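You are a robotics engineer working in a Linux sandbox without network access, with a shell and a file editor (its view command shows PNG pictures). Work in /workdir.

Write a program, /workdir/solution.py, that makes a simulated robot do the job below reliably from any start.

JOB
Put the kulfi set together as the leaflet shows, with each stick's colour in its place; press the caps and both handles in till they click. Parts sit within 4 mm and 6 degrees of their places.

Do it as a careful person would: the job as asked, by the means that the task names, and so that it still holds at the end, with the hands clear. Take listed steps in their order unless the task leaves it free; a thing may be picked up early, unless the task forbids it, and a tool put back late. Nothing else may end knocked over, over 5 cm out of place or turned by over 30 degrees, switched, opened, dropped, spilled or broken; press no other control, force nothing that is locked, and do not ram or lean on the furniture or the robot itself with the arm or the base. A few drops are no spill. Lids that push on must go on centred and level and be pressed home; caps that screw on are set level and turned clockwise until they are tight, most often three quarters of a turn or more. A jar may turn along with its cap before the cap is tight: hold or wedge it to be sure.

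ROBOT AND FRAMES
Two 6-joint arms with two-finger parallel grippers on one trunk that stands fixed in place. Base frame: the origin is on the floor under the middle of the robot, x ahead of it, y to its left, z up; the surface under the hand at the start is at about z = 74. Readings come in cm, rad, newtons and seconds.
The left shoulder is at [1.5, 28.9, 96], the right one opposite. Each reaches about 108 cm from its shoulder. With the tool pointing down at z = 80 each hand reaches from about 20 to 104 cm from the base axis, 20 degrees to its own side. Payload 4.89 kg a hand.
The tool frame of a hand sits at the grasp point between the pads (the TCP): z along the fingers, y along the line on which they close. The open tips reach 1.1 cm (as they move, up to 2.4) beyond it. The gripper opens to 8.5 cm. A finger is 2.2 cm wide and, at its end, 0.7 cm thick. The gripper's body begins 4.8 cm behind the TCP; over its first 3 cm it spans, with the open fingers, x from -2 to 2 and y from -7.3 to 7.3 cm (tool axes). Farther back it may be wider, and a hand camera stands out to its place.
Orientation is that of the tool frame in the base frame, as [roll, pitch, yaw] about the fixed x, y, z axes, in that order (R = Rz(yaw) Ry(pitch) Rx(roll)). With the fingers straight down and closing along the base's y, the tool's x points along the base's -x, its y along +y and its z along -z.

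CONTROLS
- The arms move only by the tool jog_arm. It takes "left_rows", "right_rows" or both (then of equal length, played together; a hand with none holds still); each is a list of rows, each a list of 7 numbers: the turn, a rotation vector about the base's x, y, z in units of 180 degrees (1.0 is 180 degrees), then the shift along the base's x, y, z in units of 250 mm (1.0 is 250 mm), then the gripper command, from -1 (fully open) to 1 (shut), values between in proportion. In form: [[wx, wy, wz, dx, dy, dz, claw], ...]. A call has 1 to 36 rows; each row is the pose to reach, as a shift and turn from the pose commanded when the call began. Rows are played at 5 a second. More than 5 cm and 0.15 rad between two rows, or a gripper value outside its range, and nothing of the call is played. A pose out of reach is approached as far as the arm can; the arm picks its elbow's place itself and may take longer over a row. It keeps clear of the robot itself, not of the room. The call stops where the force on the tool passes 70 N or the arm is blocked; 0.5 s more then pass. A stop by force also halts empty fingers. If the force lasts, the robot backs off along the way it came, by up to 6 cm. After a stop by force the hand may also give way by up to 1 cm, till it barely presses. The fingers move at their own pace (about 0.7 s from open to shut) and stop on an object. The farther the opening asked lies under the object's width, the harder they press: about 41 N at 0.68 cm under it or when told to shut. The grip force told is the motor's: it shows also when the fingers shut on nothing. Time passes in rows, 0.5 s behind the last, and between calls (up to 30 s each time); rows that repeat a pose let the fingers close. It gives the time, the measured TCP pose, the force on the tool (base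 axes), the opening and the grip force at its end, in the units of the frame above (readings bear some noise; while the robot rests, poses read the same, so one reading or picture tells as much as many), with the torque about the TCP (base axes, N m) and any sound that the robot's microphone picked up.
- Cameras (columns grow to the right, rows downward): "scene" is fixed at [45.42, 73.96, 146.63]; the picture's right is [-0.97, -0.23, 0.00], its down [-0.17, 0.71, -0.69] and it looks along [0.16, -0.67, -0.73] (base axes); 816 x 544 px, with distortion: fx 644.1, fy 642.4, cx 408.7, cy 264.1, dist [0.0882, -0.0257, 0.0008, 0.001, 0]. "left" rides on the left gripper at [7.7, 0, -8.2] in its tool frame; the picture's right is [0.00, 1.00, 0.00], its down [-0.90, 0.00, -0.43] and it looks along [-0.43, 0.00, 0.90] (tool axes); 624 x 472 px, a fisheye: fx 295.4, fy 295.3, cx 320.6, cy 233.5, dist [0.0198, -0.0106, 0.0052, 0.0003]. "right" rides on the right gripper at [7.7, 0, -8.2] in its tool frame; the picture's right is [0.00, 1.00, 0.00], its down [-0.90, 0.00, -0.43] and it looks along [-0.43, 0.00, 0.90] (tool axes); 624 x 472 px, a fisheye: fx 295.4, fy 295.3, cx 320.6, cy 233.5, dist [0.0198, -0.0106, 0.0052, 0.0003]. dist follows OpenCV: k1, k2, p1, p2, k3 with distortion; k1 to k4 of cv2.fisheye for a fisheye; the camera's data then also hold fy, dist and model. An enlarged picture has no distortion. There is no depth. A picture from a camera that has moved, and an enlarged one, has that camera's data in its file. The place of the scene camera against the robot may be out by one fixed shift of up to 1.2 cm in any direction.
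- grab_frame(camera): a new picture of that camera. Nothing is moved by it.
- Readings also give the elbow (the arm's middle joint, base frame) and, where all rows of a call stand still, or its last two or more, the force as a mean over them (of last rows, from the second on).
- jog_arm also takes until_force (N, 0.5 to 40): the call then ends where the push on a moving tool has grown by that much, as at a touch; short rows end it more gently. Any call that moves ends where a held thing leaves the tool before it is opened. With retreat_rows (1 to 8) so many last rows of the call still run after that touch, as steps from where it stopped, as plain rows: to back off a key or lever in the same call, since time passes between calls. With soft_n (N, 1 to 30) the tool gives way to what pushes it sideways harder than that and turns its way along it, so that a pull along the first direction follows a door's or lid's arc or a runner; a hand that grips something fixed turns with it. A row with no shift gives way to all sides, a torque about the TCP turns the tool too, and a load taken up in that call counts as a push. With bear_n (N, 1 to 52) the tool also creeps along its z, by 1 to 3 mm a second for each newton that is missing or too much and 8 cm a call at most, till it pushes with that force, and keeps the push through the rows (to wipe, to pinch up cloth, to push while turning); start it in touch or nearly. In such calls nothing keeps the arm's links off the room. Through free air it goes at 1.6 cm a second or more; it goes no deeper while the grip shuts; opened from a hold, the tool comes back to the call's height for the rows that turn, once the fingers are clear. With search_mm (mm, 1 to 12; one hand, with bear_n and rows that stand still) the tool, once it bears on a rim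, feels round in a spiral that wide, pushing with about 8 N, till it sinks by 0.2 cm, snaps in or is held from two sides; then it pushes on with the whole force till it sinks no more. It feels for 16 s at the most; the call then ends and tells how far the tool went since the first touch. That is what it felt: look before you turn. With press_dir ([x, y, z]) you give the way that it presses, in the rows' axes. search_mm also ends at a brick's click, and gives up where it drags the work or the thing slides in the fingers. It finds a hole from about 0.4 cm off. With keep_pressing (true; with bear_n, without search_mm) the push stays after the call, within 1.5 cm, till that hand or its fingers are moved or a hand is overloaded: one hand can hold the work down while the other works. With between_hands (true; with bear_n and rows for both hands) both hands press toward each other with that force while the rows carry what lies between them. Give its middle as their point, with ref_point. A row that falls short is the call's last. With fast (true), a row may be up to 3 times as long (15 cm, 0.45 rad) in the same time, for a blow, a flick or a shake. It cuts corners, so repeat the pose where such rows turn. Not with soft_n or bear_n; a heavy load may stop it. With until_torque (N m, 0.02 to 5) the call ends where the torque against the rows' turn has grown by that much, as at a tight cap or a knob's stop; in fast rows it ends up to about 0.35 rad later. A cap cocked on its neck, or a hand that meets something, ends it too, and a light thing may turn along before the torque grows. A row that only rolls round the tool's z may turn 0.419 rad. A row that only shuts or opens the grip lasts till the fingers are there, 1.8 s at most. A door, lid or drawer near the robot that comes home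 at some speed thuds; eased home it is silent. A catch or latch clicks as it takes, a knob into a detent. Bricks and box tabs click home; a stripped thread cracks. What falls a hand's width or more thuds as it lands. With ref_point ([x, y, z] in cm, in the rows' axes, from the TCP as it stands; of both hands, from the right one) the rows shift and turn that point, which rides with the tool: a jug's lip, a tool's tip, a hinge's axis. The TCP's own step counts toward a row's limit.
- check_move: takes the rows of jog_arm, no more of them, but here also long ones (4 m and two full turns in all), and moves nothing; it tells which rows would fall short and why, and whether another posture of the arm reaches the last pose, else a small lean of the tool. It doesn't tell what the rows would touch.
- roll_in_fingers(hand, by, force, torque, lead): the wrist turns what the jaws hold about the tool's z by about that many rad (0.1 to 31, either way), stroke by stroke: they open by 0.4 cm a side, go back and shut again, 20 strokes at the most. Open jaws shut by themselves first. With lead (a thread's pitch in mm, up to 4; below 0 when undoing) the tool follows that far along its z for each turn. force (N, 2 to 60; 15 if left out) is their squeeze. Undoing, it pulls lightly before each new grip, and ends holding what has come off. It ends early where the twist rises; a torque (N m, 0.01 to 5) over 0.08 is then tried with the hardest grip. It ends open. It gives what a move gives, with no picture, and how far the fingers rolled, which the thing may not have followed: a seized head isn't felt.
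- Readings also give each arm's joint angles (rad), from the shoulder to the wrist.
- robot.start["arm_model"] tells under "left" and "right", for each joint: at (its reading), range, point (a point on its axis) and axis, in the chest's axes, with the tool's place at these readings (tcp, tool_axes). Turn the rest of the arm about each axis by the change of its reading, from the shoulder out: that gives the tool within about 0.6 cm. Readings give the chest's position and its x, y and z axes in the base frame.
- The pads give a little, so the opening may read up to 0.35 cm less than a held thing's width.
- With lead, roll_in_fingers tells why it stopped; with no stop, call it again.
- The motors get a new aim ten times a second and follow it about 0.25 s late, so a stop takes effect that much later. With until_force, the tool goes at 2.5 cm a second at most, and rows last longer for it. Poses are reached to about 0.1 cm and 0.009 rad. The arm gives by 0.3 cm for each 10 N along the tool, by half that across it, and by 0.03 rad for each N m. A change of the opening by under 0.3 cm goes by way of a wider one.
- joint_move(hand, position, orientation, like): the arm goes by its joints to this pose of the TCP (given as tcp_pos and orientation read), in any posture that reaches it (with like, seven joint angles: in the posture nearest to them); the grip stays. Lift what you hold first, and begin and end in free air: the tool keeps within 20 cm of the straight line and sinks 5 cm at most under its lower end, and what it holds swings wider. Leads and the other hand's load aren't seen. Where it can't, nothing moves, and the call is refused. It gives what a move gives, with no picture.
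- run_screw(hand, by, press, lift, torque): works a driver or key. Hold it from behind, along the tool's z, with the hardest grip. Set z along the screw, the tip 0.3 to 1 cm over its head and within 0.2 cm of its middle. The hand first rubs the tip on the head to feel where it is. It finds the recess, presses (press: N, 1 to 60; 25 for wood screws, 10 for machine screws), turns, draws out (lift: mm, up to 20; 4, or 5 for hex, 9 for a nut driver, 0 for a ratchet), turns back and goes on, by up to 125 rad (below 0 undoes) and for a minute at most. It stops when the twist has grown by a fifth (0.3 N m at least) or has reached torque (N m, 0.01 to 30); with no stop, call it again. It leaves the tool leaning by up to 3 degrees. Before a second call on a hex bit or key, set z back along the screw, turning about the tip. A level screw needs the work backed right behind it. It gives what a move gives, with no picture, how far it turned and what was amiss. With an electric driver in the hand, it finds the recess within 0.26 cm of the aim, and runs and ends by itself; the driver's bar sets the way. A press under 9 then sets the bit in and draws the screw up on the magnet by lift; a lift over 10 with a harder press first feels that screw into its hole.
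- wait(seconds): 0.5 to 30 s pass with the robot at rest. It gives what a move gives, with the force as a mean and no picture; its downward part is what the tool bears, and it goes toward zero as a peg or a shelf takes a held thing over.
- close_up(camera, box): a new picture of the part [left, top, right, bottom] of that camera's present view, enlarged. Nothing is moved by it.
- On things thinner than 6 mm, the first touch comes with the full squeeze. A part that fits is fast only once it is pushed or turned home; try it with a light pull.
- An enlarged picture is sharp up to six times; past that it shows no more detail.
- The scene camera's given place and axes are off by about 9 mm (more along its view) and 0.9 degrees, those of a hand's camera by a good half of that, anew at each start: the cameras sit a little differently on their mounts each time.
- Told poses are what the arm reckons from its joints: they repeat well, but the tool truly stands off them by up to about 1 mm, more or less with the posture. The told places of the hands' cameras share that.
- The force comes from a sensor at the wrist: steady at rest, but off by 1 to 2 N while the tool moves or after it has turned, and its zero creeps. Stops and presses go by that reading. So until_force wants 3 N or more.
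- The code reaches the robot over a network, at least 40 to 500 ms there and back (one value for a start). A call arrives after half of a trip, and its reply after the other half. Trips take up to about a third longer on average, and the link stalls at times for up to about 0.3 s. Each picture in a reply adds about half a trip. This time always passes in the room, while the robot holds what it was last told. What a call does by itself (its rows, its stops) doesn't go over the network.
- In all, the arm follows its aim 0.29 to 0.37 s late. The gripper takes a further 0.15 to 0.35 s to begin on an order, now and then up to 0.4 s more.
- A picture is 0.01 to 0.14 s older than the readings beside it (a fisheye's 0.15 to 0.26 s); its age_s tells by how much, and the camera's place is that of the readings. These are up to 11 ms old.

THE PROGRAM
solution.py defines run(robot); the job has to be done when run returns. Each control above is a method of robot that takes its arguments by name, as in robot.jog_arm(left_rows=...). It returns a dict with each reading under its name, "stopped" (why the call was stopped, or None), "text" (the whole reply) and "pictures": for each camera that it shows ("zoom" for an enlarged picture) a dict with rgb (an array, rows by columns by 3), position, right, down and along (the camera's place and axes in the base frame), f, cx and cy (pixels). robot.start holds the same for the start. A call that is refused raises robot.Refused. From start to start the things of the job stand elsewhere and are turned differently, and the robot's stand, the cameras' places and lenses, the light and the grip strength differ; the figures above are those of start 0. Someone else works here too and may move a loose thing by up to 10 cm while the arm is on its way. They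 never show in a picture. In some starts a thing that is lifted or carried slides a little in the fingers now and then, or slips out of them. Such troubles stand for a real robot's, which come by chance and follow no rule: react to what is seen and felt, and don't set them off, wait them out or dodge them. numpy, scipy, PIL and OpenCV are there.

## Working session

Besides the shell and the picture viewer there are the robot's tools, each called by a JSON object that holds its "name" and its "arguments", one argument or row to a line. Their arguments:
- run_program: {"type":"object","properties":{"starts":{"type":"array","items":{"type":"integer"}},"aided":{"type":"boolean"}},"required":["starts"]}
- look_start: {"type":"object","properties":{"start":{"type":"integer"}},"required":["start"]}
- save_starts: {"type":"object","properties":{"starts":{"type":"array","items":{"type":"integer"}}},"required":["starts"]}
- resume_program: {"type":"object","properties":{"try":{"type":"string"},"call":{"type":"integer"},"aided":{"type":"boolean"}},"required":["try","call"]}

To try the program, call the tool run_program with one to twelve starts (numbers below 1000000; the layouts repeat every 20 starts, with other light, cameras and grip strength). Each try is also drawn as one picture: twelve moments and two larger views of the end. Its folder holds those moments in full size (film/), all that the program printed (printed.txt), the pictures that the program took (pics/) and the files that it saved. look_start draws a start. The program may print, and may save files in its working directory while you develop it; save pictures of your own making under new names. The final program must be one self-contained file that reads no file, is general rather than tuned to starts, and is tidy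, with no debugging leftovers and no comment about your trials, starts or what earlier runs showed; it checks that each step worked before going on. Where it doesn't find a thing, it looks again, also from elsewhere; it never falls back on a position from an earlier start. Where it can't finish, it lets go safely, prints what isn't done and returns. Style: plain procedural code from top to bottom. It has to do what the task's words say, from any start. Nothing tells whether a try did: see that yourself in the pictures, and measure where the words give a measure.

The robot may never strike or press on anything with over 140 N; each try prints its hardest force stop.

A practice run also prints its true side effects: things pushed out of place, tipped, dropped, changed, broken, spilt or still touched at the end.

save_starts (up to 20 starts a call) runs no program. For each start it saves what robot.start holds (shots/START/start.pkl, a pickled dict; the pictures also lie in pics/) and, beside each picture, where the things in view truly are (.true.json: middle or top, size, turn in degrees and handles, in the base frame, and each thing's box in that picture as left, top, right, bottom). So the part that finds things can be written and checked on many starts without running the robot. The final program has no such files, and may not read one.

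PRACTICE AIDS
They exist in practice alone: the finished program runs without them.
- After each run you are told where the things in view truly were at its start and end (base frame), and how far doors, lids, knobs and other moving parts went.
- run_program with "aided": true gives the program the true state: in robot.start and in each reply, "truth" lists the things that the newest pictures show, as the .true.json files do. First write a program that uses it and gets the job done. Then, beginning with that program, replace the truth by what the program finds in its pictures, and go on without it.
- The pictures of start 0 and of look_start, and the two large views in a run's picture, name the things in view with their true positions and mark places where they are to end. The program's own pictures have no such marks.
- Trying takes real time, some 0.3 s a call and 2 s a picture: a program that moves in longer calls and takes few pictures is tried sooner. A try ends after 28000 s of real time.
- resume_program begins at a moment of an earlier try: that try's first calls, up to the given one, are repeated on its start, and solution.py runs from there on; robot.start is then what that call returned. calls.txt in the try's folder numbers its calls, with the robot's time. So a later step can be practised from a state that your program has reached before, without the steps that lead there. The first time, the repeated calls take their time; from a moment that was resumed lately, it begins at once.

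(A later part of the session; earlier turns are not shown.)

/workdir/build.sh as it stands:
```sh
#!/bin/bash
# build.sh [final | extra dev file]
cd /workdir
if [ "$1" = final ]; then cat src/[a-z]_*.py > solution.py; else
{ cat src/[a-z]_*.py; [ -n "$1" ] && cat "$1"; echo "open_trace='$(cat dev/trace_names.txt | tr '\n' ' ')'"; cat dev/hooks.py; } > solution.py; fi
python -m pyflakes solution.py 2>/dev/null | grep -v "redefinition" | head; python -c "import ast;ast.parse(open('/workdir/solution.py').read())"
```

```bash
cd /workdir && sed -n 370,395p src/a_base.py; cat src/d_survey.py
```

```text
    return np.stack([map_coordinates(image[..., k], flat.T[::-1], order=1, mode="nearest", output=np.float32)
                     for k in range(image.shape[2])], axis=-1).reshape(*shape, -1)


def hsv(rgb):
    """Hue in degrees from -60 to 300, saturation and value from 0 to 1."""
    rgb = np.asarray(rgb, np.float32)
    out = cv2.cvtColor(rgb.reshape(1, -1, 3) / 255, cv2.COLOR_RGB2HSV).reshape(rgb.shape)
    return (out[..., 0] + 60) % 360 - 60, out[..., 1], out[..., 2]


def coloured(rgb, name):
    hue, saturation, value = hsv(rgb)
    low, high, vivid = {"red": (-25, 9, 0.42), "orange": (12, 30, 0.58), "yellow": (38, 68, 0.5),
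                        "green": (85, 165, 0.3), "blue": (200, 250, 0.42)}[name]
    return (hue > low) & (hue < high) & (saturation > vivid) & (value > 0.08)


def colour_at(picture, points):
    return sample(picture["rgb"], project(picture, points))


# ---------------------------------------------------------------- outlines and their fit
# An outline is an array of rows (point, tangent) in 3D.

def circle(centre, radius, count=32, axis=UP):


# ---------------------------------------------------------------- keeping clear

def body_points(kind, where):
    rings = [circle(a + (b - a) * s, radius_a + (radius_b - radius_a) * s, int(8 + 8 * radius_b), b - a)
             for a, b, radius_a, radius_b in RODS[kind] for s in np.linspace(0, 1, 2 + int(np.linalg.norm(b - a) / 0.8))]
    return placed(np.vstack(rings), *where)[:, :3]


def leaflet_points():
    left, right, low, high = LEAFLET_EDGES
    sheet = np.array([(x, y, 0.0) for x in np.linspace(left, right, 28) for y in np.linspace(low, high, 21)])
    return S["leaflet"][0] + sheet @ S["leaflet"][1].T


def obstacles(without=None):
    """Points on everything that the gripper must not touch; without is a thing, or a place (kind, index) of the set."""
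    clouds = [body_points(thing["kind"], thing["where"]) for thing in S["things"] if thing is not without]
    clouds += [body_points(kind, seat(kind, index)) for kind, index in seated_parts() if (kind, index) != without]
    clouds += [circle(place + UP * 3.2, 0.7, 10)[:, :3] for place in S["holders"]]
    rims = [rectangle(np.array(TRAY_HALF) - inset, z) for inset, z in ((0.0, TRAY_RIM), (0.4, TRAY_RIM), (0.9, 0.8))]
    clouds += [placed(np.vstack(rims), at_height(tray, S["table"]), rot(UP * tray[2]))[:, :3] for tray in S["trays"].values()]
    stand = [rectangle(np.array(PLATE_HALF) - inset, PLATE_Z) for inset in np.arange(0, 6.1, 1.0)]
    stand += [rectangle(BASE_HALF, SEAT_Z), segment(*[np.array([x, -BASE_HALF[1], 2.4]) for x in (-3, 3)])]
    stand += [circle(np.array([x, y, SOCKET_Z]), 0.7, 10) for x in (-SOCKET_X, SOCKET_X) for y in (-SOCKET_Y, SOCKET_Y)]
    clouds.append(at_height(Y * S["edge"], S["table"]) + grid(X, np.arange(30, 112, 2.0), UP, np.arange(0, 28, 3.0)))
    return np.vstack(clouds + S["bumps"] + [on_stand(np.vstack(stand)[:, :3]), leaflet_points()])


def clearance(tool, widths, cloud):
    """The least distance between the points and the room that the gripper takes up on its way in along its axis,
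    with the fingers moving between the two widths."""
    local = (cloud - tool[0]) @ tool[1]
    local = local[np.hypot(local[:, 0], local[:, 1]) < 14]
    local[:, 1] = np.abs(local[:, 1])
    shut, inner, tip = min(widths) / 2, max(widths) / 2, finger_reach(min(widths))
    boxes = ((-1.1, 1.1, shut, inner + 0.7, tip), (-1.1, 1.1, shut, inner + 1.4, tip - 0.55),
             (-1.9, 1.9, -1, inner + 1.6, tip - 3.6), (-1.4, 1.4, -1, inner + 3.5, tip - 4.3),
             (-1.4, 1.4, -1, inner / 2 + 5.2, -3.8), (-1.4, 1.4, -1, 6.6 + 0.24 * inner, -5.3),
             (-5.5, 10.1, -1, 1.7, -8.3), (-3.9, 3.9, -1, 3.9, -10.1), (-7.0, 7.0, -1, 7.0, -18.0))
    least = 5.0
    for x0, x1, y0, y1, z1 in boxes if len(local) else ():
        outside = np.column_stack([np.maximum(x0 - local[:, 0], local[:, 0] - x1),
                                   np.maximum(y0 - local[:, 1], local[:, 1] - y1), local[:, 2] - z1])
        least = min(least, (np.linalg.norm(np.maximum(outside, 0), axis=1) + np.minimum(outside.max(axis=1), 0)).min())
    return least


def hang(hand, axes):
    """How far the fingers, the wrist or the load reach below the TCP with the tool turned this way."""
    load, bare = S["load"][hand], max(2.8, 11 * (1 - axes[2, 2] ** 2))
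    if load is None:
        return bare
    return max(bare, -body_points(load["kind"], compose((np.zeros(3), axes), load["hold"]))[:, 2].min())


def tallest():
    """The height of the highest part on the table or the stand."""
    if max(S["filled"]) == 3:
        return S["table"] + BOSS_Z + STICK_LENGTH - STICK_SHAFT
    return S["table"] + SEAT_Z + HANDLE_HEIGHT + HANDLE_GRIP_RADIUS


def safe_height(hand, axes):
    return tallest() + 1.5 + hang(hand, axes)


def route(hand, goal):
    """Waypoints to the goal that pass over everything on the table and in front of the leaflet."""
    place, axes = pose(hand)
    height = max(safe_height(hand, axes), safe_height(hand, goal[1]))
    start, end = at_height(place, max(place[2], height)), at_height(goal[0], max(goal[0][2], height))
    way = [(start, axes)] if start[2] > place[2] + 0.3 else []
    if S["leaflet"] is not None:
        sheet = leaflet_points()
        sheet = sheet[sheet[:, 2] > min(start[2], end[2]) - hang(hand, axes) - 2]
        line = np.linspace(start, end, 12)[1:-1]
        if len(sheet) and np.linalg.norm(line[:, None, :2] - sheet[:, :2], axis=2).min() < 9:
            near, far = sorted((start, end), key=lambda point: point[0])
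            way.append((np.array([near[0], far[1], far[2]]), axes if far is start else goal[1]))
    return way + ([(end, goal[1])] if end[2] > goal[0][2] + 0.3 else []) + [goal]


def travel(**goals):
    return move({hand: route(hand, goal) for hand, goal in goals.items()})


def rest_pose(hand):
    return np.array([np.clip(S["stand"][0] - 8, 45, 65), 42.0 if hand == "left" else -30.0, S["table"] + 33]), DOWN


def make_room(hand):
    """Sends the other hand to its own side, unless it is there."""
    other = OTHER[hand]
    if SIDE[other] * (pose(other)[0][1] - rest_pose(other)[0][1]) < -3:
        travel(**{other: rest_pose(other)})


def recover():
    """Lifts the hands after a move was stopped, and takes each back to its rest by its joints."""
    for hand in OTHER:
        place, axes = pose(hand)
        go(hand, (at_height(place, max(place[2] + 1, safe_height(hand, axes) + 4)), axes), step=1.0, until_force=15)
    for hand in sorted(OTHER, key=lambda hand: -SIDE[hand] * pose(hand)[0][1]):
        place, axes = rest_pose(hand)
        try:
            S["reply"] = listen(S["robot"].joint_move(
                hand=hand, position=place.tolist(), orientation=Rotation.from_matrix(axes).as_euler("xyz").tolist(),
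                like=list(S["robot"].start[hand + "_joint angles"])))
        except S["robot"].Refused:
            go(hand, *route(hand, (place, axes)), until_force=15)


# ---------------------------------------------------------------- the first look round

def begin(robot):
    S.clear()
    S.update(robot=robot, reply=robot.start, latched=0, table=74.0, stand=np.array([60.0, 0.0, 0.0]), leaflet=None,
             filled=[0] * 6, handles=[], things=[], trays={}, holders=[], bumps=[],
             mount={}, width={}, load={}, lens={}, camera={})
    S["edge"] = shoulder("right")[1] - 16
    for hand in OTHER:
        lens = robot.start["pictures"][hand]
        S["lens"][hand], S["mount"][hand], S["width"][hand], S["load"][hand] = lens, np.zeros(6), FULL_OPENING, None
        S["camera"][hand] = compose(inverse(pose(hand)), (np.array(lens["position"], float), camera_axes(lens)))


def locate_stand(hand, picture):
    """Finds the stand anywhere on the table, but for which way round it is."""
    for x, y in ((0, 0), (55, 0), (68, 0), (60, 15), (60, -12), (45, 0)):
        if x:
            travel(**{hand: (np.array([x, y, S["table"] + 34]), DOWN)})
            picture = wide_view(hand)
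        stand, _, share = search_stand(picture, np.array([65.0, 0.0, 0.0]), 30, np.arange(0, np.pi, 0.05), 2.0)
        if share > 0.55:
            S["stand"] = np.array([*stand[:2], S["stand"][2] + wrap(stand[2] - S["stand"][2], np.pi)])
            return True
    return False


def stand_views(hand):
    """Pictures of the stand from above, from the front and from both sides."""
    pictures = []
    wishes = (((0, -20, 29), (0, -10, 29), (0, 0, 29), (0, 10, 29)), ((75, 0, 27), (60, 10, 27), (45, 20, 27)),
              ((0, 25, 34), (0, 15, 34)), ((-75, 0, 31), (-60, 10, 31), (-45, 20, 31)))
    for choices in wishes:
        centre = on_stand(np.zeros(3), PLATE_Z)
        poses = [viewpoint(hand, centre, distance, down(np.radians(yaw * SIDE[hand]), np.radians(lean)))
                 for yaw, lean, distance in choices]
        poses = [goal for goal in poses if in_reach(hand, goal)]
        if poses:
            travel(**{hand: poses[0]})
            pictures.append(close_view(hand, centre, 14))
    return pictures


def calibrate(hand):
    """Works out how the hand's camera sits on it. Returns the pictures, or None if the stand is not to be seen."""
    for _ in range(3):
        pictures = stand_views(hand)
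        mount, stand, rise, shares = fit_mount(pictures, hand, S["stand"])
        if len(pictures) > 2 and min(shares) > 0.6 and np.abs(mount[:3]).max() < 2.0:
            S["mount"][hand], S["stand"] = mount, stand
            S["table"] += rise
            return [mounted(picture, mount) for picture in pictures]
        if not locate_stand(hand, wide_view(hand)):
            break
    return None


def settle_label(hand, pictures):
    """Turns the stand's frame so that its label is on the -y side."""
    votes = sum(map(label_votes, pictures))
    for side, lean in ((1, 0.0), (-1, 0.0), (1, 0.3), (-1, 0.3)):
        if abs(votes) >= 1:
            break
        yaw = np.clip(wrap(S["stand"][2] - side * np.pi / 2), -1.8, 1.8)
        label = on_stand(Y * side * BASE_HALF[1], 1.5)
        goal = viewpoint(hand, label, 32, down(yaw, lean))
        if in_reach(hand, goal):
            travel(**{hand: goal})
            votes += label_votes(close_view(hand, label, 8))
    if votes < 0:
        S["stand"][2] = wrap(S["stand"][2] + np.pi)
    return abs(votes) >= 0.5


def read_leaflet(hand):
    """Reads the colour for each hole, in two enlarged pictures that must agree."""
    for ahead, side in ((26, -10), (26, 4), (26, -22), (36, -10), (18, -10), (26, 20), (36, 8), (36, -26)):
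        target = np.array([S["stand"][0] + ahead, S["stand"][1] + side, S["table"] + 6])
        place = np.array([min(target[0] - 27, S["stand"][0], 76), target[1], S["table"] + 28])
        travel(**{hand: (place, down(0.0, np.arctan2(target[0] - place[0], 26) - 0.35))})
        first = find_plan(close_view(hand, target, 16))
        second = first and find_plan(close_view(hand, first[1][0], 9))
        if second and second[0] == first[0]:
            S["plan"], S["leaflet"] = second
            return True
    return False


def remember(found, picture):
    """Takes things into the list; of two sightings of one thing the nearer and clearer one is kept."""
    for thing in found:
        thing["merit"] = thing["share"] / np.linalg.norm(thing["where"][0] - picture["eye"])
        same = [old for old in S["things"] if old["kind"] == thing["kind"] and gap(old["where"][0], thing["where"][0]) < 2]
        if all(old["merit"] < thing["merit"] for old in same):
            forget(*same)
            S["things"].append(thing)
            for x in {"stick": [0.0], "handle": [-SOCKET_Y, SOCKET_Y]}.get(thing["kind"], []):
                place = thing["where"][0] + thing["where"][1][:, 0] * x
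                S["holders"] = [old for old in S["holders"] if gap(old, place) > 1.5] + [place]


def forget(*things):
    S["things"] = [old for old in S["things"] if not any(old is thing for thing in things)]


def on_stand_area(point, margin=0.0):
    origin, axes = stand_frame()
    return np.all(np.abs((point - origin) @ axes)[:2] < np.array(BASE_HALF) + margin)


def on_leaflet(picture, point):
    origin, axes = S["leaflet"]
    eye, point = (picture["eye"] - origin) @ axes, (point - origin) @ axes
    x, y, _ = eye + (point - eye) * eye[2] / (eye[2] - point[2] + 1e-9)
    left, right, low, high = LEAFLET_EDGES
    return point[2] < 0 and left < x < right and low < y < high


def find_things(picture, kind, centre, half):
    finder = {"mould": find_moulds, "cap": find_caps, "stick": find_sticks, "handle": find_handles}[kind]
    return [thing for thing in finder(picture, centre, half)
            if not on_stand_area(thing["where"][0]) and not on_leaflet(picture, thing["where"][0])
            and (kind == "cap" or floor_at(thing["where"][0]) > S["table"] or len(S["trays"]) < 2)]


def survey(hand, round_number=0):
    """Looks over the hand's side of the table and lists the parts that are there."""
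    kinds = ("mould",) if hand == "left" else ("cap", "stick", "handle")
    forget(*[thing for thing in S["things"] if thing["kind"] in kinds])
    offset = 5 * heading(2.4 * round_number) * (round_number > 0)

    def view_from(x, y):
        goal = np.array([np.clip(x, 45, 82), y, S["table"] + 30]) + offset, DOWN
        while not in_reach(hand, goal):
            goal = shifted(goal, unit(rest_pose(hand)[0] - goal[0]))
        travel(**{hand: goal})
        return wide_view(hand)

    pictures = [view_from(S["stand"][0] + 3, SIDE[hand] * 31)]
    tray = find_tray(pictures, pictures[0]["eye"] + X * 7, 22)
    if tray is not None:
        S["trays"][hand] = tray
        if hand == "right":
            S["edge"] = find_edge(pictures[0], tray)
    x, y = S["trays"].get(hand, pose(hand)[0])[:2]
    spots = ((x - 5, y - 4), (x + 5, y + 4)) if hand == "left" else \
        ((x - 5, y + 5), (x - 5, y - 7), (x + 12, y), (S["stand"][0] - 2, S["stand"][1] - 4))
    pictures += [view_from(*spot) for spot in spots]
    tray = None if tray is None else find_tray(pictures[:4], tray, 2.0)
    if tray is not None:
        S["trays"][hand] = tray
    for picture in pictures:
        for kind in kinds:
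            centre, half = (picture["eye"] + X * 10, 36) if kind == "cap" else (picture["eye"] + X * 3, 20)
            remember(find_things(picture, kind, centre, half), picture)


def still_needed(kind):
    if kind == "handle":
        return 2 - len(S["handles"])
    return sum(filled <= LAYERS.index(kind) for filled in S["filled"])


def take_stock(hand, kinds):
    """Surveys until every part that is still needed has been seen, three times at the most."""
    for round_number in range(3):
        survey(hand, round_number)
        if all(sum(thing["kind"] == kind for thing in S["things"]) >= still_needed(kind) for kind in kinds):
            break


def look_round():
    """Calibrates both cameras on the stand, reads the leaflet and lists the parts. Returns what failed, or None."""
    if not locate_stand("left", adopt(S["robot"].start["pictures"]["left"], "left")):
        return "the stand was not found"
    make_room("left")
    if not calibrate("left"):
        return "the left camera could not be checked against the stand"
    left_table = S["table"]
    travel(left=rest_pose("left"))
    pictures = calibrate("right")
    if not pictures:
        return "the right camera could not be checked against the stand"
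    S["table"] = (S["table"] + left_table) / 2
    if not settle_label("right", pictures):
        return "the stand's label was not found"
    if not read_leaflet("right"):
        return "the leaflet could not be read"
    take_stock("right", ("cap", "stick", "handle"))
    take_stock("left", ("mould",))
    return None
```

```bash
cd /workdir && cat src/e_pick.py
```

```text
# ---------------------------------------------------------------- taking hold
# A load is a dict of its kind, the grip on it, its pose in the tool's frame (hold) and the opening at which it is held.

# For each grip: the point of the part that the pads meet, how far beyond the TCP, the opening before, the part's width.
# A mould is picked up by its tip and passed on to be held by its rim. A cap in a tight spot is taken by its boss.
GRIPS = {"tip": (2.2 * UP, 1.0, 5.0, 2.95), "mould": (8.2 * UP, 0.5, 6.0, 4.0),
         "cap": (0.6 * UP, 1.85, 6.5, 4.8), "boss": (1.6 * UP, 2.1, 2.6, 1.5),
         "stick": (9.1 * UP, 1.0, 3.0, 1.33), "handle": (HANDLE_HEIGHT * UP, 1.0, 3.5, 1.37)}
LEANS = (0.0, 0.15, 0.3, 0.45, 0.6)


def slants(kind):
    """The ways (lean, roll) in which the tool may stand slanted on a part."""
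    rolls = (0.0, 0.15, -0.15, 0.3, -0.3, 0.45, -0.45) if kind == "handle" else (0.0,)
    return [(lean, roll) for lean in LEANS for roll in rolls if np.hypot(lean, roll) < 0.61]


def nearby(cloud, point):
    return cloud[np.hypot(*(cloud - point)[:, :2].T) < 28]


def pose_cost(hand, tool, above, widths, cloud):
    """How awkward a tool pose is, reached from the pose above: near other things, far rolled or slanted."""
    if not in_reach(hand, tool) or not in_reach(hand, above):
        return np.inf
    tilt, yaw = swing_and_yaw(tool[1])
    room = clearance(tool, widths, cloud)
    return 3 * max(0, 1.0 - room) + 25 * max(0, 0.25 - room) + 0.3 * abs(yaw - bearing(tool[0] - shoulder(hand))) \
        + 2.5 * np.linalg.norm(tilt)


def yaws_for(hand, kind, where):
    if kind == "handle":
        return [yaw for yaw in bearing(where[1][:, 0]) + np.pi * np.arange(-2, 3) if abs(yaw) < 3.1]
    return [yaw for yaw in bearing(where[0] - shoulder(hand)) + 0.13 * np.arange(-19, 20) if abs(yaw) < 3.0]


def hover_over(hand, tool):
    """The pose on the tool's own axis from which the camera looks at what it is about to grip."""
    return backed(tool, max(8.0, (safe_height(hand, tool[1]) - tool[0][2]) / -tool[1][2, 2]))


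def grasp_pose(name, where, axes):
    """The tool pose for a grip. On a cap a leaning tool stands so that the fingers' lower corners clear what is below."""
    point, depth = GRIPS[name][:2]
    place, lean = where[0] + where[1] @ point - axes[:, 2] * depth, axes[2, 0]
    if name == "cap":
        place = place + UP * 1.1 * abs(lean)
    if name == "boss":
        along = min(0.8, 3 * abs(lean))
        place = place + axes[:, 0] * along * np.sign(lean) + UP * (1.1 - along) * abs(lean)
    return place, axes


def choose_grasp(hand, thing, options):
    """The handiest grasp of the thing: its cost, the grip and the tool's axes.

    options tells for each (grip, lean, roll) what holding the thing that way costs later on.
    """
    kind, where = thing["kind"], thing["where"]
    cloud = nearby(obstacles(without=thing), where[0])
    best = np.inf, None, None
    for (name, *slant), later in sorted(options.items(), key=lambda item: item[1]):
        if later + 2.5 * np.hypot(*slant) < best[0]:
            for yaw in yaws_for(hand, kind, where):
                tool = grasp_pose(name, where, down(yaw, *slant))
                cost = later + pose_cost(hand, tool, hover_over(hand, tool), GRIPS[name][2:], cloud)
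                if cost < best[0] and in_reach(hand, shifted(tool, UP * 16)):
                    best = cost, name, tool[1]
    return best


def squared(kind, hold):
    """The hold with the part's x axis, which its symmetry leaves free, nearest to the tool's -x."""
    x = -X if kind != "handle" else -hold[1][:, 0] * np.sign(hold[1][0, 0])
    return hold[0], frame(hold[1][:, 2], x)


def centred(name, hold):
    """The hold as the pads make it: the part midway between them, with its round side flat against them."""
    point = GRIPS[name][0]
    middle = (hold[0] + hold[1] @ point) * [1, 0, 1]
    along = hold[1][:, 0 if name == "handle" else 2]
    axes = rot(swing(along, unit(along * [1, 0, 1]))) @ hold[1]
    return middle - axes @ point, axes


def take(hand, kind, name, where):
    """Shuts the fingers on a part with this grip; returns whether it is held."""
    width = GRIPS[name][3]
    grip(hand, max(0.0, width - 1.1))
    if abs(opening(hand) - width) > 0.45:
        return False
    hold = squared(kind, centred(name, compose(inverse(pose(hand)), where)))
    S["load"][hand] = {"kind": kind, "grip": name, "hold": hold, "width": opening(hand)}
    return True


def holding(hand):
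    """Whether the hand still has its load; one that has gone is struck off."""
    load = S["load"][hand]
    if load is not None and opening(hand) < load["width"] - 0.7:
        S["load"][hand] = None
    return S["load"][hand] is not None


def let_go(hand, spare=1.0):
    grip(hand, min(FULL_OPENING, opening(hand) + spare))
    S["load"][hand] = None


def reach_in(hand, name, tool):
    """Brings the open fingers round a part, gently at the end; returns whether they got there."""
    go(hand, backed(tool, 6.0), step=2.5)
    if name == "boss":
        go(hand, backed(tool, 0.8), step=0.5, until_force=6)
        if go(hand, shifted(tool, -0.7 * UP), step=0.15, until_force=4) and pose(hand)[0][2] < tool[0][2] + 0.45:
            go(hand, shifted(pose(hand), 0.08 * UP))
            return True
        return False
    return not go(hand, tool, step=0.5, until_force=6) or np.linalg.norm(pose(hand)[0] - tool[0]) < 0.3


def look_again(hand, thing, middle):
    """The thing as it is seen from close by, where it was or near there; None if it has gone."""
    kind, place = thing["kind"], thing["where"][0]
    forget(thing)
    for half in (2.5, 12.0):
        picture = close_view(hand, middle, 6.0) if half < 5 else wide_view(hand)
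        found = [new for new in find_things(picture, kind, place, half) if new.get("colour") == thing.get("colour")
                 and all(gap(old["where"][0], new["where"][0]) > 2 for old in S["things"] if old["kind"] == kind)]
        if found:
            new = min(found, key=lambda new: gap(new["where"][0], place))
            remember([new], picture)
            return new
    return None


def pick_up(hand, thing, options):
    """Takes a part from where it stands and lifts it; returns whether it is held."""
    kind, S["bumps"] = thing["kind"], []
    for _ in range(4):
        _, name, axes = choose_grasp(hand, thing, options)
        if name is None:
            break
        point, _, before, _ = GRIPS[name]
        S["width"][hand] = before
        travel(**{hand: hover_over(hand, grasp_pose(name, thing["where"], axes))})
        expected, thing = thing, look_again(hand, thing, thing["where"][0] + thing["where"][1] @ point)
        if thing is None:
            return False
        if gap(thing["where"][0], expected["where"][0]) > 1.0:
            continue
        if kind == "handle":
            axes = rot(UP * wrap(bearing(thing["where"][1][:, 0]) - bearing(expected["where"][1][:, 0]), np.pi)) @ axes
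        tool = grasp_pose(name, thing["where"], axes)
        go(hand, hover_over(hand, tool), step=2.5)
        if not reach_in(hand, name, tool):
            tips = [(0.0, side * (before / 2 + 0.4), finger_reach(before)) for side in (-1, 1)]
            S["bumps"].append(pose(hand)[0] + np.array(tips) @ pose(hand)[1].T)
        elif take(hand, kind, name, thing["where"]):
            forget(thing)
            S["bumps"] = []
            go(hand, shifted(tool, UP * 4.5), step=1.5)
            return holding(hand)
        grip(hand, before)
        go(hand, hover_over(hand, tool), step=2.5)
    forget(thing)
    return False


def set_down(hand):
    """Lowers the load on to the freest spot of the hand's tray and lets it go there."""
    load, cloud = S["load"][hand], obstacles()
    middle = S["trays"].get(hand, rest_pose(hand)[0])
    axes = pose(hand)[1]
    axes = rot(swing(axes @ load["hold"][1][:, 2] * np.sign((axes @ load["hold"][1])[2, 2]), UP)) @ axes
    spots = at_height(middle, floor_at(middle) + hang(hand, axes)) + grid(X, np.arange(-10, 11, 2.0), Y, np.arange(-10, 11, 2.0))
    spot = max(spots, key=lambda spot: in_reach(hand, (spot, axes)) * np.hypot(*(cloud - spot)[:, :2].T).min())
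    make_room(hand)
    travel(**{hand: (spot + UP * 4, axes)})
    go(hand, (spot - UP * 1.5, axes), step=0.3, until_force=4)
    let_go(hand, 1.5)
    go(hand, backed(pose(hand), 6.0), step=1.5)


def fetch(hand, kind, colour, options):
    """Gets a part of this kind into the hand, looking the table over again if none is known."""
    for round_number in range(1, 5):
        for _ in range(6):
            things = [thing for thing in S["things"] if thing["kind"] == kind and thing.get("colour") == colour]
            if not things:
                break
            if pick_up(hand, min(things, key=lambda thing: choose_grasp(hand, thing, options)[0]), options):
                return True
        make_room(hand)
        S["width"][hand] = FULL_OPENING
        survey(hand, round_number)
    return False


def view_load(hand):
    """An enlarged picture of the load and of what lies just beyond it."""
    load = S["load"][hand]
    where = compose(pose(hand), load["hold"])
    height, radius = {"mould": (6.0, 6.0), "cap": (0.0, 5.5), "stick": (6.0, 6.0), "handle": (8.0, 8.0)}[load["kind"]]
    return close_view(hand, where[0] + where[1][:, 2] * height, radius)


def ways_to_slide(load, own):
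    """How a load may have moved in the fingers, as far as its own or the other hand's camera can tell.

    Returns the turns and the shifts to try, and how far a fit may shift and turn it from there.
    """
    across = load["hold"][1][1]
    if load["kind"] == "handle" and own:
        return (grid(X, np.arange(-0.2, 0.201, 0.008), across, [0.0]),
                grid(Y, np.arange(-0.4, 0.41, 0.04), UP, np.arange(-0.6, 0.61, 0.2)), (0.03, 0.15, 0.3), (0.03, 0.003, 0))
    if load["kind"] == "handle":
        return (grid(X, np.arange(-0.3, 0.301, 0.025), across, np.arange(-0.15, 0.151, 0.05)),
                grid(X, np.arange(-1.5, 1.51, 0.15), UP, np.arange(-3, 3.01, 0.15)), (0.3, 0.2, 0.3), (0.05, 0.05, 0))
    turn = {"mould": (0.03, 0.05, 0), "cap": (0.02, 0.04, 0), "stick": (0.01, 0.04, 0)}[load["kind"]]
    return (grid(X, [0.0], across, np.arange(-0.3, 0.301, 0.03)),
            grid(X, np.arange(-1.5, 1.51, 0.09), UP, np.arange(-3, 3.01, 0.09)),
            (0.4, 0.15 if own else 0.2, 0.4), turn if own else (0.05, 0.05, 0))


def measure_hold(hand, pictures):
    """Measures how the load sits in the fingers, where it may have slid; returns the share of it that agrees."""
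    load, own = S["load"][hand], pictures[0]["hand"] == hand
    kind, hold, pivot = load["kind"], load["hold"], GRIPS[load["grip"]][0][2]
    pictures = [riding_with(hand, picture) for picture in pictures]
    turns, shifts, shift, turn = ways_to_slide(load, own)
    best = fit_part(pictures, kind, hold, np.minimum(shift, (0.2, 0.2, 0.1)), turn, (0.4, 0.25, 0.15, 0.1), pivot=pivot)
    if best[1] < 0.85 or kind == "handle":
        bar = best[1] + 0.06 * (kind != "handle")
        for start in search_part(pictures, kind, [turned(hold, vector, pivot) for vector in turns], shifts, 5):
            other = fit_part(pictures, kind, start, shift, turn, (0.2, 0.15, 0.1, 0.06, 0.06), pivot=pivot)
            if other[1] > bar:
                best, bar = other, other[1]
    if best[1] > (0.6 if kind == "handle" else 0.4):
        load["hold"] = squared(kind, best[0] if own or kind != "handle" else centred(load["grip"], best[0]))
    return best[1]


def show_load():
    """Holds the right hand's load before the left camera, turned two ways, and measures how it is held."""
    place, pictures = np.array([58.0, -6.0, S["table"] + 36]), []
    for yaw in sorted((-0.8, 0.8), key=lambda yaw: abs(yaw - swing_and_yaw(pose("right")[1])[1])):
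        middle = place + down(yaw) @ (S["load"]["right"]["hold"][0] + 6 * S["load"]["right"]["hold"][1][:, 2])
        travel(right=(place, down(yaw)), left=viewpoint("left", middle, 28, down(-np.pi / 2, 0.8)))
        pictures.append(close_view("left", middle, 10.0))
    travel(left=rest_pose("left"))
    return measure_hold("right", pictures)


def hand_over(lean):
    """Passes a mould from the left hand, which has its tip, to the right, which takes it by the rim with this lean."""
    way = heading(-0.96)
    middle = np.array([58.0, 0.0, S["table"] + 28])
    giver = middle - 4 * way, frame(way, np.cross(way, UP))

    def taker(where):
        return grasp_pose("mould", where, frame(where[1][:, 2], -UP) @ down(0.0, lean))

    standby = backed(taker((middle - 5.2 * way, frame(way, UP))), 11.5)
    S["width"]["right"] = GRIPS["mould"][2]
    travel(right=(standby[0], down(-0.5)))
    travel(left=giver, right=standby)
    for _ in range(3):
        if not holding("left"):
            break
        measure_hold("left", [close_view("right", middle + 2 * way, 6.5)])
        where = compose(pose("left"), S["load"]["left"]["hold"])
        if reach_in("right", "mould", taker(where)) and take("right", "mould", "mould", where):
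            let_go("left", 2.5)
            break
        grip("right", GRIPS["mould"][2])
        go("right", standby)
    go("left", backed(giver, 9.0))
    move({"left": [rest_pose("left")], "right": [(pose("right")[0], down(-0.3, lean))]})
    return holding("right")
```

```bash
cd /workdir && cat src/f_place.py src/z_run.py dev/hooks.py dev/trace_names.txt; cat dev/stat.py tr.sh
```

```text
# ---------------------------------------------------------------- putting parts in their places

# How far above its seat a part first meets the set.
ENTRY = {"mould": PLATE_Z - SEAT_Z, "cap": RIM_Z - CAP_Z, "stick": STICK_SHAFT, "handle": SOCKET_Z - SEAT_Z}
# The height on a part at which its place is checked.
TOP = {"mould": MOULD_LENGTH, "cap": CAP_FACE, "stick": 8.0, "handle": HANDLE_HEIGHT}
LATCHING = ("cap", "handle")


def tool_for(hand, place, yaw):
    """The tool pose that has the load upright at this place."""
    return compose((place, rot(UP * yaw)), inverse(S["load"][hand]["hold"]))


def choose_yaw(hand, kind, index, name, hold, spare=0.0):
    """The cost of putting in a part that is held this way, and the best turn about its axis for that."""
    where = seat(kind, index)
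    cloud = nearby(obstacles(without=(kind, index)), where[0])
    rise = max(ENTRY[kind] + 3.5, tallest() + 1.5 - where[0][2]) + spare

    def cost(yaw):
        tool = compose((where[0], rot(UP * yaw)), inverse(hold))
        return pose_cost(hand, tool, shifted(tool, UP * rise), GRIPS[name][3] + np.array([0.0, 0.9]), cloud)

    return min((cost(yaw), yaw) for yaw in yaws_for(hand, kind, where))


def nominal_hold(name, slant):
    return inverse(grasp_pose(name, (np.zeros(3), np.eye(3)), down(0.0, *slant)))


def hold_costs(kind, index):
    """For each grip and slant of the right hand, what it costs to put the part in."""
    return {(name, *slant): extra + choose_yaw("right", kind, index, name, nominal_hold(name, slant), 3.0)[0]
            for name, extra in ((kind, 0.0), ("boss", 3.0))[:1 + (kind == "cap")] for slant in slants(kind)}


def track_stand(hand, picture):
    """Checks in a picture that the stand is where it was, and follows it if it isn't; returns whether it was."""
    stand, _, share = fit_stand(picture, S["stand"], (0.4, 0.25, 0.15, 0.1), 0.3)
    if share > 0.48:
        S["stand"] = stand
        return True
    centre = on_stand(np.zeros(3), PLATE_Z)
    for lean in (0.0, 0.3):
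        travel(**{hand: viewpoint(hand, centre + X * 6, 42, down(0.0, lean))})
        stand, _, share = search_stand(wide_view(hand), centre, 14, S["stand"][2] + np.arange(-0.8, 0.81, 0.04), 0.3)
        if share > 0.45:
            S["stand"] = stand
            break
    return False


def fit_ring(picture, centre, rings, reaches, hidden, loose=0.0):
    """The middle of level rings (height above centre, radius) in a picture, and the share of them that agrees."""
    outline = np.vstack([circle(UP * z, radius, int(20 + 14 * radius)) for z, radius in rings])
    x, share = fit_one(picture, lambda x: placed(outline, centre + x, np.eye(3)), np.zeros(3), reaches,
                       [0.3, 0.3, loose], lambda x, points: hidden(points))
    return centre + x, share


def find_seat(picture, kind, index, place):
    """The seat's place, measured on the very hole, rim, bore or socket that takes the part, and how well it shows."""
    def hidden(points):
        return hidden_by_load(picture, points, 0.08)

    if kind == "handle":
        sockets = [on_stand([SOCKET_X * (2 * index - 1), y, SOCKET_Z]) for y in (-SOCKET_Y, SOCKET_Y)]
        socket = min(sockets, key=lambda point: gap(point, picture["eye"]))
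        centre = socket + place - seat(kind, index)[0]
        rings = [(0.0, SOCKET_RADIUS), (0.0, 0.42)]
    else:
        centre = at_height(place, S["table"] + {"mould": PLATE_Z, "cap": RIM_Z, "stick": BOSS_Z}[kind])
        rings = {"mould": [(0.0, HOLE_RADIUS)], "cap": [(0.0, MOULD_MOUTH_RADIUS)],
                 "stick": [(0.0, CAP_BOSS_RADIUS), (-0.2, 0.28), (CAP_FACE - CAP_HEIGHT, CAP_RADIUS)]}[kind]
    found, share = fit_ring(picture, centre, rings, (0.35, 0.2, 0.1, 0.08), hidden)
    return place + (found - centre) * (share > 0.35), share


def load_height(hand, place):
    return compose(pose(hand), S["load"][hand]["hold"])[0][2] - place[2]


def bear_down(hand, force, **options):
    jog(**{hand + "_rows": [[0.0] * 6 + [claw(hand)]] * 5}, bear_n=force, press_dir=[0, 0, -1], **options)


def insert(hand, place, yaw, feel):
    """Lowers the load into its seat and presses it till it clicks, if it latches; returns whether it is home."""
    kind, latched = S["load"][hand]["kind"], S["latched"]

    def lower(height, step, force):
        return go(hand, tool_for(hand, place + UP * height, yaw), step=step, until_force=force)

    def height():
        return load_height(hand, place) if holding(hand) else np.inf

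    go(hand, tool_for(hand, place + UP * (ENTRY[kind] + 0.6), yaw), step=1.5)
    if not lower(max(0.0, ENTRY[kind] - 0.8), 0.15, 5):
        if ENTRY[kind] < 2 or not lower(0.8, 0.45, 7):
            lower(-0.9, 0.15, 5)
    elif feel and S["latched"] <= latched and abs(height() - ENTRY[kind]) < 0.6:
        bear_down(hand, 8, search_mm=4)
    if kind not in LATCHING:
        return -0.65 < height() < 0.45
    for force in (8, 14):
        if S["latched"] <= latched and abs(height()) < 0.6:
            bear_down(hand, force)
    return S["latched"] > latched


def release(hand, latched):
    """Lets the load go in its seat. A part that latches is pressed as it is let go, and again if it comes loose."""
    kind, width = S["load"][hand]["kind"], S["width"][hand]
    for force in (6, 8, 10, 12, 15):
        if kind in LATCHING:
            grip(hand, width)
            bear_down(hand, force)
        let_go(hand, 0.9)
        if kind not in LATCHING or S["latched"] > latched:
            break
    go(hand, backed(pose(hand), 8.0), step=2.5)


def line_up(hand, index, yaw):
    """Brings the load over its seat and measures both in the same pictures. Returns the seat's place and the turn
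    for the load, or None if the load or the stand is not as expected."""
    kind = S["load"][hand]["kind"]
    place = seat(kind, index)[0]
    aside = heading(yaw) * 2.5 + UP * 5.0 if kind == "cap" else UP * 3.0
    travel(**{hand: tool_for(hand, place + UP * ENTRY[kind] + aside, yaw)})
    if not holding(hand) or not track_stand(hand, close_view(hand, place + UP * ENTRY[kind], 13.0)):
        return None
    if kind == "handle":
        yaw += wrap(bearing(seat(kind, index)[1][:, 0]) - yaw, np.pi)
    place = seat(kind, index)[0]
    for height in (None, 1.2)[:1 if kind in ("mould", "cap") else 2]:
        if height:
            go(hand, tool_for(hand, place + UP * (ENTRY[kind] + height), yaw), step=1.5)
        picture = view_load(hand)
        if measure_hold(hand, [picture]) < 0.6 and kind == "handle" or not holding(hand):
            return None
        place, _ = find_seat(picture, kind, index, place)
    return place, yaw


def put_in(hand, index):
    """Puts the load into its place on the stand and lets it go there, unless it is lost or will not go in."""
    load, latched = S["load"][hand], S["latched"]
    kind = load["kind"]
    for attempt in range(6):
        if kind == "handle" and attempt % 2:
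            show_load()
        cost, yaw = choose_yaw(hand, kind, index, load["grip"], load["hold"])
        if not holding(hand) or cost == np.inf:
            return
        aim = line_up(hand, index, yaw)
        if aim is None:
            continue
        if insert(hand, *aim, attempt > 0 or kind == "handle") and holding(hand):
            return release(hand, latched)
        rise = ENTRY[kind] + 1.5 - load_height(hand, aim[0]) if holding(hand) else 8.0
        go(hand, shifted(pose(hand), UP * rise), step=1.0)


def view_from_above(hand, target, yaw):
    """Takes the hand's camera to where it sees the target from above, from about this side."""
    poses = [viewpoint(hand, target, 22, down(yaw * turn, lean)) for turn in (1.0, 0.5, 0.0) for lean in (0.0, 0.2, 0.4, 0.6)]
    poses = [(at_height(place, max(place[2], safe_height(hand, axes))), axes) for place, axes in poses]
    travel(**{hand: next((goal for goal in poses if in_reach(hand, goal)), poses[-1])})


def shows_seated(picture, kind, index):
    """Whether the picture shows the part upright in its place."""
    where = seat(kind, index)
    above = S["table"] + {"mould": PLATE_Z + 0.3, "cap": CAP_Z - 0.3, "stick": BOSS_Z, "handle": SOCKET_Z + 0.3}[kind]
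    seen, share = fit_part([picture], kind, where, (0.3, 0.3, 0.2), (0.02, 0.02, 0), (0.4, 0.25, 0.15, 0.1), above, TOP[kind])
    offset = seen[0] - where[0] + (seen[1][:, 2] - UP) * TOP[kind]
    return share > 0.45 and np.linalg.norm(offset) < 0.5 and (kind != "stick" or stick_colour(picture, seen) == S["plan"][index])


def is_seated(hand, kind, index):
    """Looks whether the part is in its place: from where the hand is if that is near, then from two sides."""
    for yaw in (None, -0.6, 0.6):
        target = seat(kind, index)[0] + UP * TOP[kind]
        if yaw is None and gap(pose(hand)[0], target) > 8:
            continue
        if yaw is not None:
            view_from_above(hand, target, yaw)
            if not track_stand(hand, close_view(hand, target, 13.0)):
                view_from_above(hand, seat(kind, index)[0] + UP * TOP[kind], yaw)
        if shows_seated(close_view(hand, seat(kind, index)[0] + UP * TOP[kind], 6.0), kind, index):
            return True
    return False


def press_home(hand, kind, index):
    """Takes hold of a cap or a handle in the set again and presses it till it clicks."""
    slant = min(slants(kind), key=lambda slant: choose_yaw(hand, kind, index, kind, nominal_hold(kind, slant))[0])
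    yaw = choose_yaw(hand, kind, index, kind, nominal_hold(kind, slant))[1]
    tool, latched = grasp_pose(kind, seat(kind, index), down(yaw, *slant)), S["latched"]
    S["width"][hand] = GRIPS[kind][3] + 1.2
    travel(**{hand: hover_over(hand, tool)})
    if reach_in(hand, kind, tool) and take(hand, kind, kind, seat(kind, index)):
        release(hand, min(latched, S["latched"]))
    else:
        grip(hand, GRIPS[kind][3] + 1.2)
        go(hand, hover_over(hand, tool), step=2.5)


def press_all():
    """Presses the handles and the caps in turn while a click is missing; returns whether all are latched."""
    parts = [("handle", end) for end in S["handles"]] + [("cap", index) for index, filled in enumerate(S["filled"]) if filled > 1]
    for kind, index in parts:
        if S["latched"] < len(parts) and is_seated("right", kind, index):
            press_home("right", kind, index)
    return S["latched"] >= len(parts)


def get_part(kind, index):
    """Gets the part for this place into the right hand; returns False if there is none to be had."""
    options = hold_costs(kind, index)
    if kind != "mould":
        return fetch("right", kind, S["plan"][index] if kind == "stick" else None, options)
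    for _ in range(3):
        if not holding("left") and not fetch("left", kind, None, {("tip", lean, 0.0): 0.0 for lean in LEANS[:3]}):
            return False
        if hand_over(min(options, key=options.get)[1]):
            return True
    return False


def fit_next(kind, index):
    """Brings one part to its place on the stand and presses it in if it latches; returns whether it is there."""
    latched = S["latched"]
    for attempt in range(7):
        try:
            if attempt and not holding("right") and is_seated("right", kind, index):
                if kind in LATCHING and S["latched"] <= latched:
                    press_home("right", kind, index)
                return True
            if not holding("right") and not get_part(kind, index):
                return False
            put_in("right", index)
        except RuntimeError:
            recover()
    return False


def assemble():
    """Does the leaflet's steps in their order. Returns what is not done, or None."""
    for kind in LAYERS:
        for index in sorted(range(len(HOLES)), key=lambda k: -gap(seat(kind, k)[0], shoulder("right"))):
            if not fit_next(kind, index):
                return f"the {kind} of hole {index + 1} and all later steps"
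            S["filled"][index] += 1
        press_all()
    for end in (0, 1):
        if not fit_next("handle", end):
            return f"{2 - end} of the handles"
        S["handles"].append(end)
    return None if press_all() else "the click of a cap or a handle"


def finish():
    """Sets down whatever is still held and takes both hands clear of the set."""
    for hand in OTHER:
        if holding(hand):
            set_down(hand)
    travel(left=rest_pose("left"), right=rest_pose("right"))


def run(robot):
    begin(robot)
    try:
        failure = look_round() or assemble()
    except (RuntimeError, robot.Refused) as error:
        failure = f"the rest of the set ({error})"
    try:
        finish()
    except (RuntimeError, robot.Refused):
        recover()
    print("Not done: " + failure if failure else "The kulfi set is put together.")


import pickle as _pk, copy as _cp, time as _tm, traceback as _tb, inspect as _in
np.set_printoptions(precision=2, suppress=True, linewidth=170)
_LOG = []; _OUT = []; _CALLS = [0]
def _t(): return '[%.0f #%d]' % (S['reply']['time_s'], _CALLS[0])
def log(*a):
    _OUT.append(_t() + ' ' + ' '.join(map(str, a))); open('trace.txt', 'a').write(_OUT[-1] + '\n')
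def _state(): return {k: _cp.deepcopy(v) for k, v in S.items() if k not in ('robot', 'reply', 'lens')}
_adopt = adopt
def adopt(picture, hand):
    p = _adopt(picture, hand)
    who = [f.function for f in _in.stack()[1:5]]
    _LOG.append(dict(pic={k: v for k, v in p.items() if k not in ('rgb', 'tone')}, S=_state(), who=who, time=S['reply']['time_s'], call=_CALLS[0],
                     reply={k: v for k, v in S['reply'].items() if k not in ('pictures', 'text', 'arm_model')}, sig=int(p['rgb'][::7, ::7].sum())))
    p['n'] = len(_LOG) - 1
    return p
_jog = jog
def jog(**a):
    r = _jog(**a)
    extra = [l for l in r['text'].split('\n') if not l.startswith(('left_', 'right_', 'chest', 'time_s', 'left joints', 'right joints', 'truth'))]
    extra = [e for e in extra if not any(w in e for w in ('as much as was asked', 'so far'))]
    h = 'right' if 'right_rows' in a else 'left'
    if extra or r['stopped']: log('JOG', h, r[h + '_tcp_pos'], 'F', r[h + '_ft_force'], 'o', r[h + '_opening'], [e[:220] for e in extra])
    return r
def _short(v):
        if 'rgb' in v: return '<pic %s>' % v.get('n')
        return '{' + ' '.join(_short(x) for k, x in v.items() if k != 'merit') + '}'
    if isinstance(v, np.ndarray) and v.shape == (3, 3): return 'z%s' % np.round(v[:, 2], 3).tolist()
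    if isinstance(v, np.ndarray): return str(np.round(v, 3 if abs(v).max() < 2 else 2).tolist()) if v.size < 11 else 'arr'
    if isinstance(v, (list, tuple)): return '(' + ' '.join(map(_short, v)) + ')'
    if isinstance(v, (float, np.floating)): return '%.2f' % v
    return str(v)
def _trace(name):
    f = globals()[name]
    def g(*a, **k):
        r = f(*a, **k)
        more = _short(S['load'][a[0]]) if name in ('measure_hold', 'take') else _short(S['stand']) if name == 'track_stand' else \
            [(t['kind'][0] + t.get('colour', ' ')[0], *t['where'][0][:2].round(1).tolist()) for t in S['things']] if name == 'survey' else ''
        log(name, _short(a), '->', _short(r), more); return r
    globals()[name] = g
for _n in open_trace.split():
    if _n in globals(): _trace(_n)
class _Count:
    def __init__(self, robot): self._r = robot; self.start = robot.start; self.Refused = robot.Refused
    def __getattr__(self, name):
        f = getattr(self._r, name)
        def g(**k):
            _CALLS[0] += 1
            return f(**k)
        return g
_run = run
def run(robot):
    t0 = _tm.time(); c0 = _tm.process_time()
    try: _run(_Count(robot))
    except Exception: print('CRASH', _tb.format_exc()[-900:])
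    _pk.dump(dict(log=_LOG, S=_state(), arm=robot.start.get('arm_model')), open('log.pkl', 'wb'))
    print('END sim %.0f real %.0f cpu %.0f pics %d' % (S['reply']['time_s'], _tm.time() - t0, _tm.process_time() - c0, len(_LOG)), S.get('filled'), S.get('handles'))
_path = path
def path(start, waypoints, step, turn):
    poses = _path(start, waypoints, step, turn)
    return poses
_rows = rows_from
def rows_from(hand, start, poses):
    worst = min(spare_reach(hand, q) for q in poses)
    if worst < -0.7: log('REACH', hand, round(worst, 1), [q[0].round(1).tolist() for q in poses if spare_reach(hand, q) == worst][:1], [f.function for f in _in.stack()[3:6]])
    return _rows(hand, start, poses)
fit_mount find_plan survey look_again take pick_up measure_hold hand_over track_stand find_seat insert put_in shows_seated press_home recover set_down fit_next
import re,sys,glob,numpy as np
for d in sorted(glob.glob('/workdir/runs/%s_start*'%sys.argv[1]),key=lambda s:int(s.split('start')[-1])):
    print('==',d[-12:]); last={}
    for l in open(d+'/trace.txt'):
        t=l.split(']')[0]+']'
        v=[np.array(eval(m)) for m in re.findall(r'\[-?[\d.]+, -?[\d.]+, -?[\d.]+\]',l)]
        if ' look_again ' in l:
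            k=re.search(r'\{(\w+)',l).group(1)
            if '-> None' in l: print(t,'GONE',k,v[0])
            elif np.linalg.norm((v[2]-v[0])[:2])>1.0: print(t,'MOVED',k,v[0],v[2])
        elif ' take ' in l:
            h=l.split('(')[1].split()[0]
            if '-> True' in l: last[h]=v[-2:]
            else: print(t,'take failed',l[15:90])
        elif ' measure_hold ' in l and len(v)>=2:
            h=l.split('(')[1].split()[0]; k=re.search(r'\{(\w+)',l).group(1); sh=float(re.search(r'-> ([\d.]+)',l).group(1))
            piv={'mould':2.2 if h=='left' else 8.2,'cap':0.6,'stick':9.1,'handle':11.5}[k]
            if h in last:
                a=last[h][0]+last[h][1]*piv; b=v[-2]+v[-1]*piv; da=np.linalg.norm(v[-1]-last[h][1])
                if np.linalg.norm((b-a)[[0,2]])>0.45 or da>0.09 or sh<0.5: print(t,'slide',h,k,(b-a).round(2),'turn %.2f'%da,'share',sh)
            last[h]=v[-2:]
        elif 'track_stand' in l and '-> False' in l: print(l[:100].strip())
        elif ('shows_seated' in l and '-> False' in l) or 'recover' in l or 'set_down' in l or 'REACH' in l or 'press_home' in l or ('hand_over' in l and 'False' in l) or re.search('thud|pop|leant|out of reach',l): print(l[:150].strip())
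        elif ' insert ' in l:
            h=float(l.split('-> ')[1].split()[0].strip('('))
            if abs(h)>0.45: print(l[:100].strip())
#!/bin/bash
# tr.sh run from to [width]
awk -v a=$2 -v b=$3 '{t=substr($1,2)+0; if(t>=a&&t<=b) print}' /workdir/runs/$1/trace.txt | sed -e 's/, /,/g; s/right/R/g; s/left/L/g; s/z\[0.0,0.0,-\?1.0\]//g' | cut -c1-${4:-200}
```

```bash
cd /workdir && echo "fit_mount find_plan survey look_again take pick_up measure_hold hand_over track_stand find_seat insert put_in shows_seated press_home recover set_down fit_next line_up release reach_in" > dev/trace_names.txt && ./build.sh && python - <<'E'
import ast,builtins
src=open('/workdir/solution.py').read()
t=ast.parse(src)
defined=set(dir(builtins))
for n in ast.walk(t):
    if isinstance(n,(ast.FunctionDef,ast.ClassDef)): defined.add(n.name)
    elif isinstance(n,ast.Name) and isinstance(n.ctx,ast.Store): defined.add(n.id)
    elif isinstance(n,ast.arg): defined.add(n.arg)
    elif isinstance(n,ast.alias): defined.add((n.asname or n.name).split('.')[0])
    elif isinstance(n,ast.ExceptHandler) and n.name: defined.add(n.name)
print({n.id for n in ast.walk(t) if isinstance(n,ast.Name) and isinstance(n.ctx,ast.Load)}-defined)
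E
cat > dev/lint.py <<'E'
import ast,builtins,symtable,sys,glob
src=''.join(open(f).read() for f in sorted(glob.glob('/workdir/src/[a-z]_*.py')))
top=symtable.symtable(src,'s','exec')
G={s.get_name() for s in top.get_symbols() if s.is_assigned() or s.is_imported() or s.is_namespace()}|set(dir(builtins))
used=set()
def walk(t):
    for s in t.get_symbols():
        if s.is_global() and s.is_referenced():
            used.add(s.get_name())
            if s.get_name() not in G: print('UNDEFINED',t.get_name(),s.get_name())
        if t.get_type()=='function' and s.is_local() and not s.is_referenced() and s.get_name() not in ('_','.0') and not any(s.get_name() in [x.get_name() for x in c.get_symbols()] for c in t.get_children()): print('unused local',t.get_name(),s.get_name())
    for c in t.get_children(): walk(c)
walk(top)
print('unused globals',sorted(G-set(dir(builtins))-used-{'run'}))
tree=ast.parse(src)
sig={n.name:n.args for n in tree.body if isinstance(n,ast.FunctionDef)}
for n in ast.walk(tree):
    if isinstance(n,ast.Call) and isinstance(n.func,ast.Name) and n.func.id in sig and not any(isinstance(a,ast.Starred) for a in n.args) and not any(k.arg is None for k in n.keywords):
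        a=sig[n.func.id]; names=[x.arg for x in a.args]; need=len(names)-len(a.defaults)
        got=set(names[:len(n.args)])|{k.arg for k in n.keywords}
        if (len(n.args)>len(names) and not a.vararg) or any(x not in got for x in names[:need]) or (not a.kwarg and any(k.arg not in names for k in n.keywords)): print('CALL',n.func.id,n.lineno)
print('lines',src.count('\n'),'longest',max(map(len,src.split('\n'))))
E
python dev/lint.py
sed -i 's/^        elif . insert . in l:/        elif " insert " in l and "-> False" in l or " line_up " in l and "-> None" in l or " reach_in " in l and "-> False" in l: print(l[:100].strip())/; /h=float(l.split/d; /if abs(h)>0.45/d' dev/stat.py; tail -3 dev/stat.py
```

```text
set()
unused local rows_from hand
unused local rows_from start
unused local move step
unused local move turn
unused local sample flat
unused local rectangle half
unused local rectangle z
unused local rectangle spacing
unused local flanks count
unused local flanks cos
unused local match picture
unused local hidden_by_part margin
unused local scene x
unused local search_part row
unused local grid way_a
unused local grid way_b
unused local grid steps_b
unused local patch z
unused local stick_colour picture
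unused local stick_colour where
unused local stick_colour colours
unused local search_stand loose
unused local search_stand yaw
unused local search_stand places
unused local misses x
unused local scene origin
unused local scene axes
unused local find_tray scene
unused local find_tray yaw
unused local find_tray places
unused local scene masks
unused local scene curve
unused local ring_places places
unused local blobs points
unused local blobs image
unused local blobs labels
unused local blobs sizes
unused local find_plan a
unused local find_plan radius
unused local leaflet_points low
unused local leaflet_points high
unused local obstacles without
unused local obstacles rims
unused local forget things
unused local slants rolls
unused local fetch kind
unused local fetch colour
unused local hold_costs index
unused local lambda x
unused local view_from_above target
unused local view_from_above yaw
unused globals ['WIRE_RADIUS', 'on_level']
lines 1808 longest 130
        elif 'track_stand' in l and '-> False' in l: print(l[:100].strip())
        elif ('shows_seated' in l and '-> False' in l) or 'recover' in l or 'set_down' in l or 'REACH' in l or 'press_home' in l or ('hand_over' in l and 'False' in l) or re.search('thud|pop|leant|out of reach',l): print(l[:150].strip())
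        elif " insert " in l and "-> False" in l or " line_up " in l and "-> None" in l or " reach_in " in l and "-> False" in l: print(l[:100].strip())
```

```bash
cd /workdir && sed -i "/unused local/d" dev/lint.py && python dev/lint.py
```

```text
unused globals ['WIRE_RADIUS', 'on_level']
lines 1808 longest 130
```

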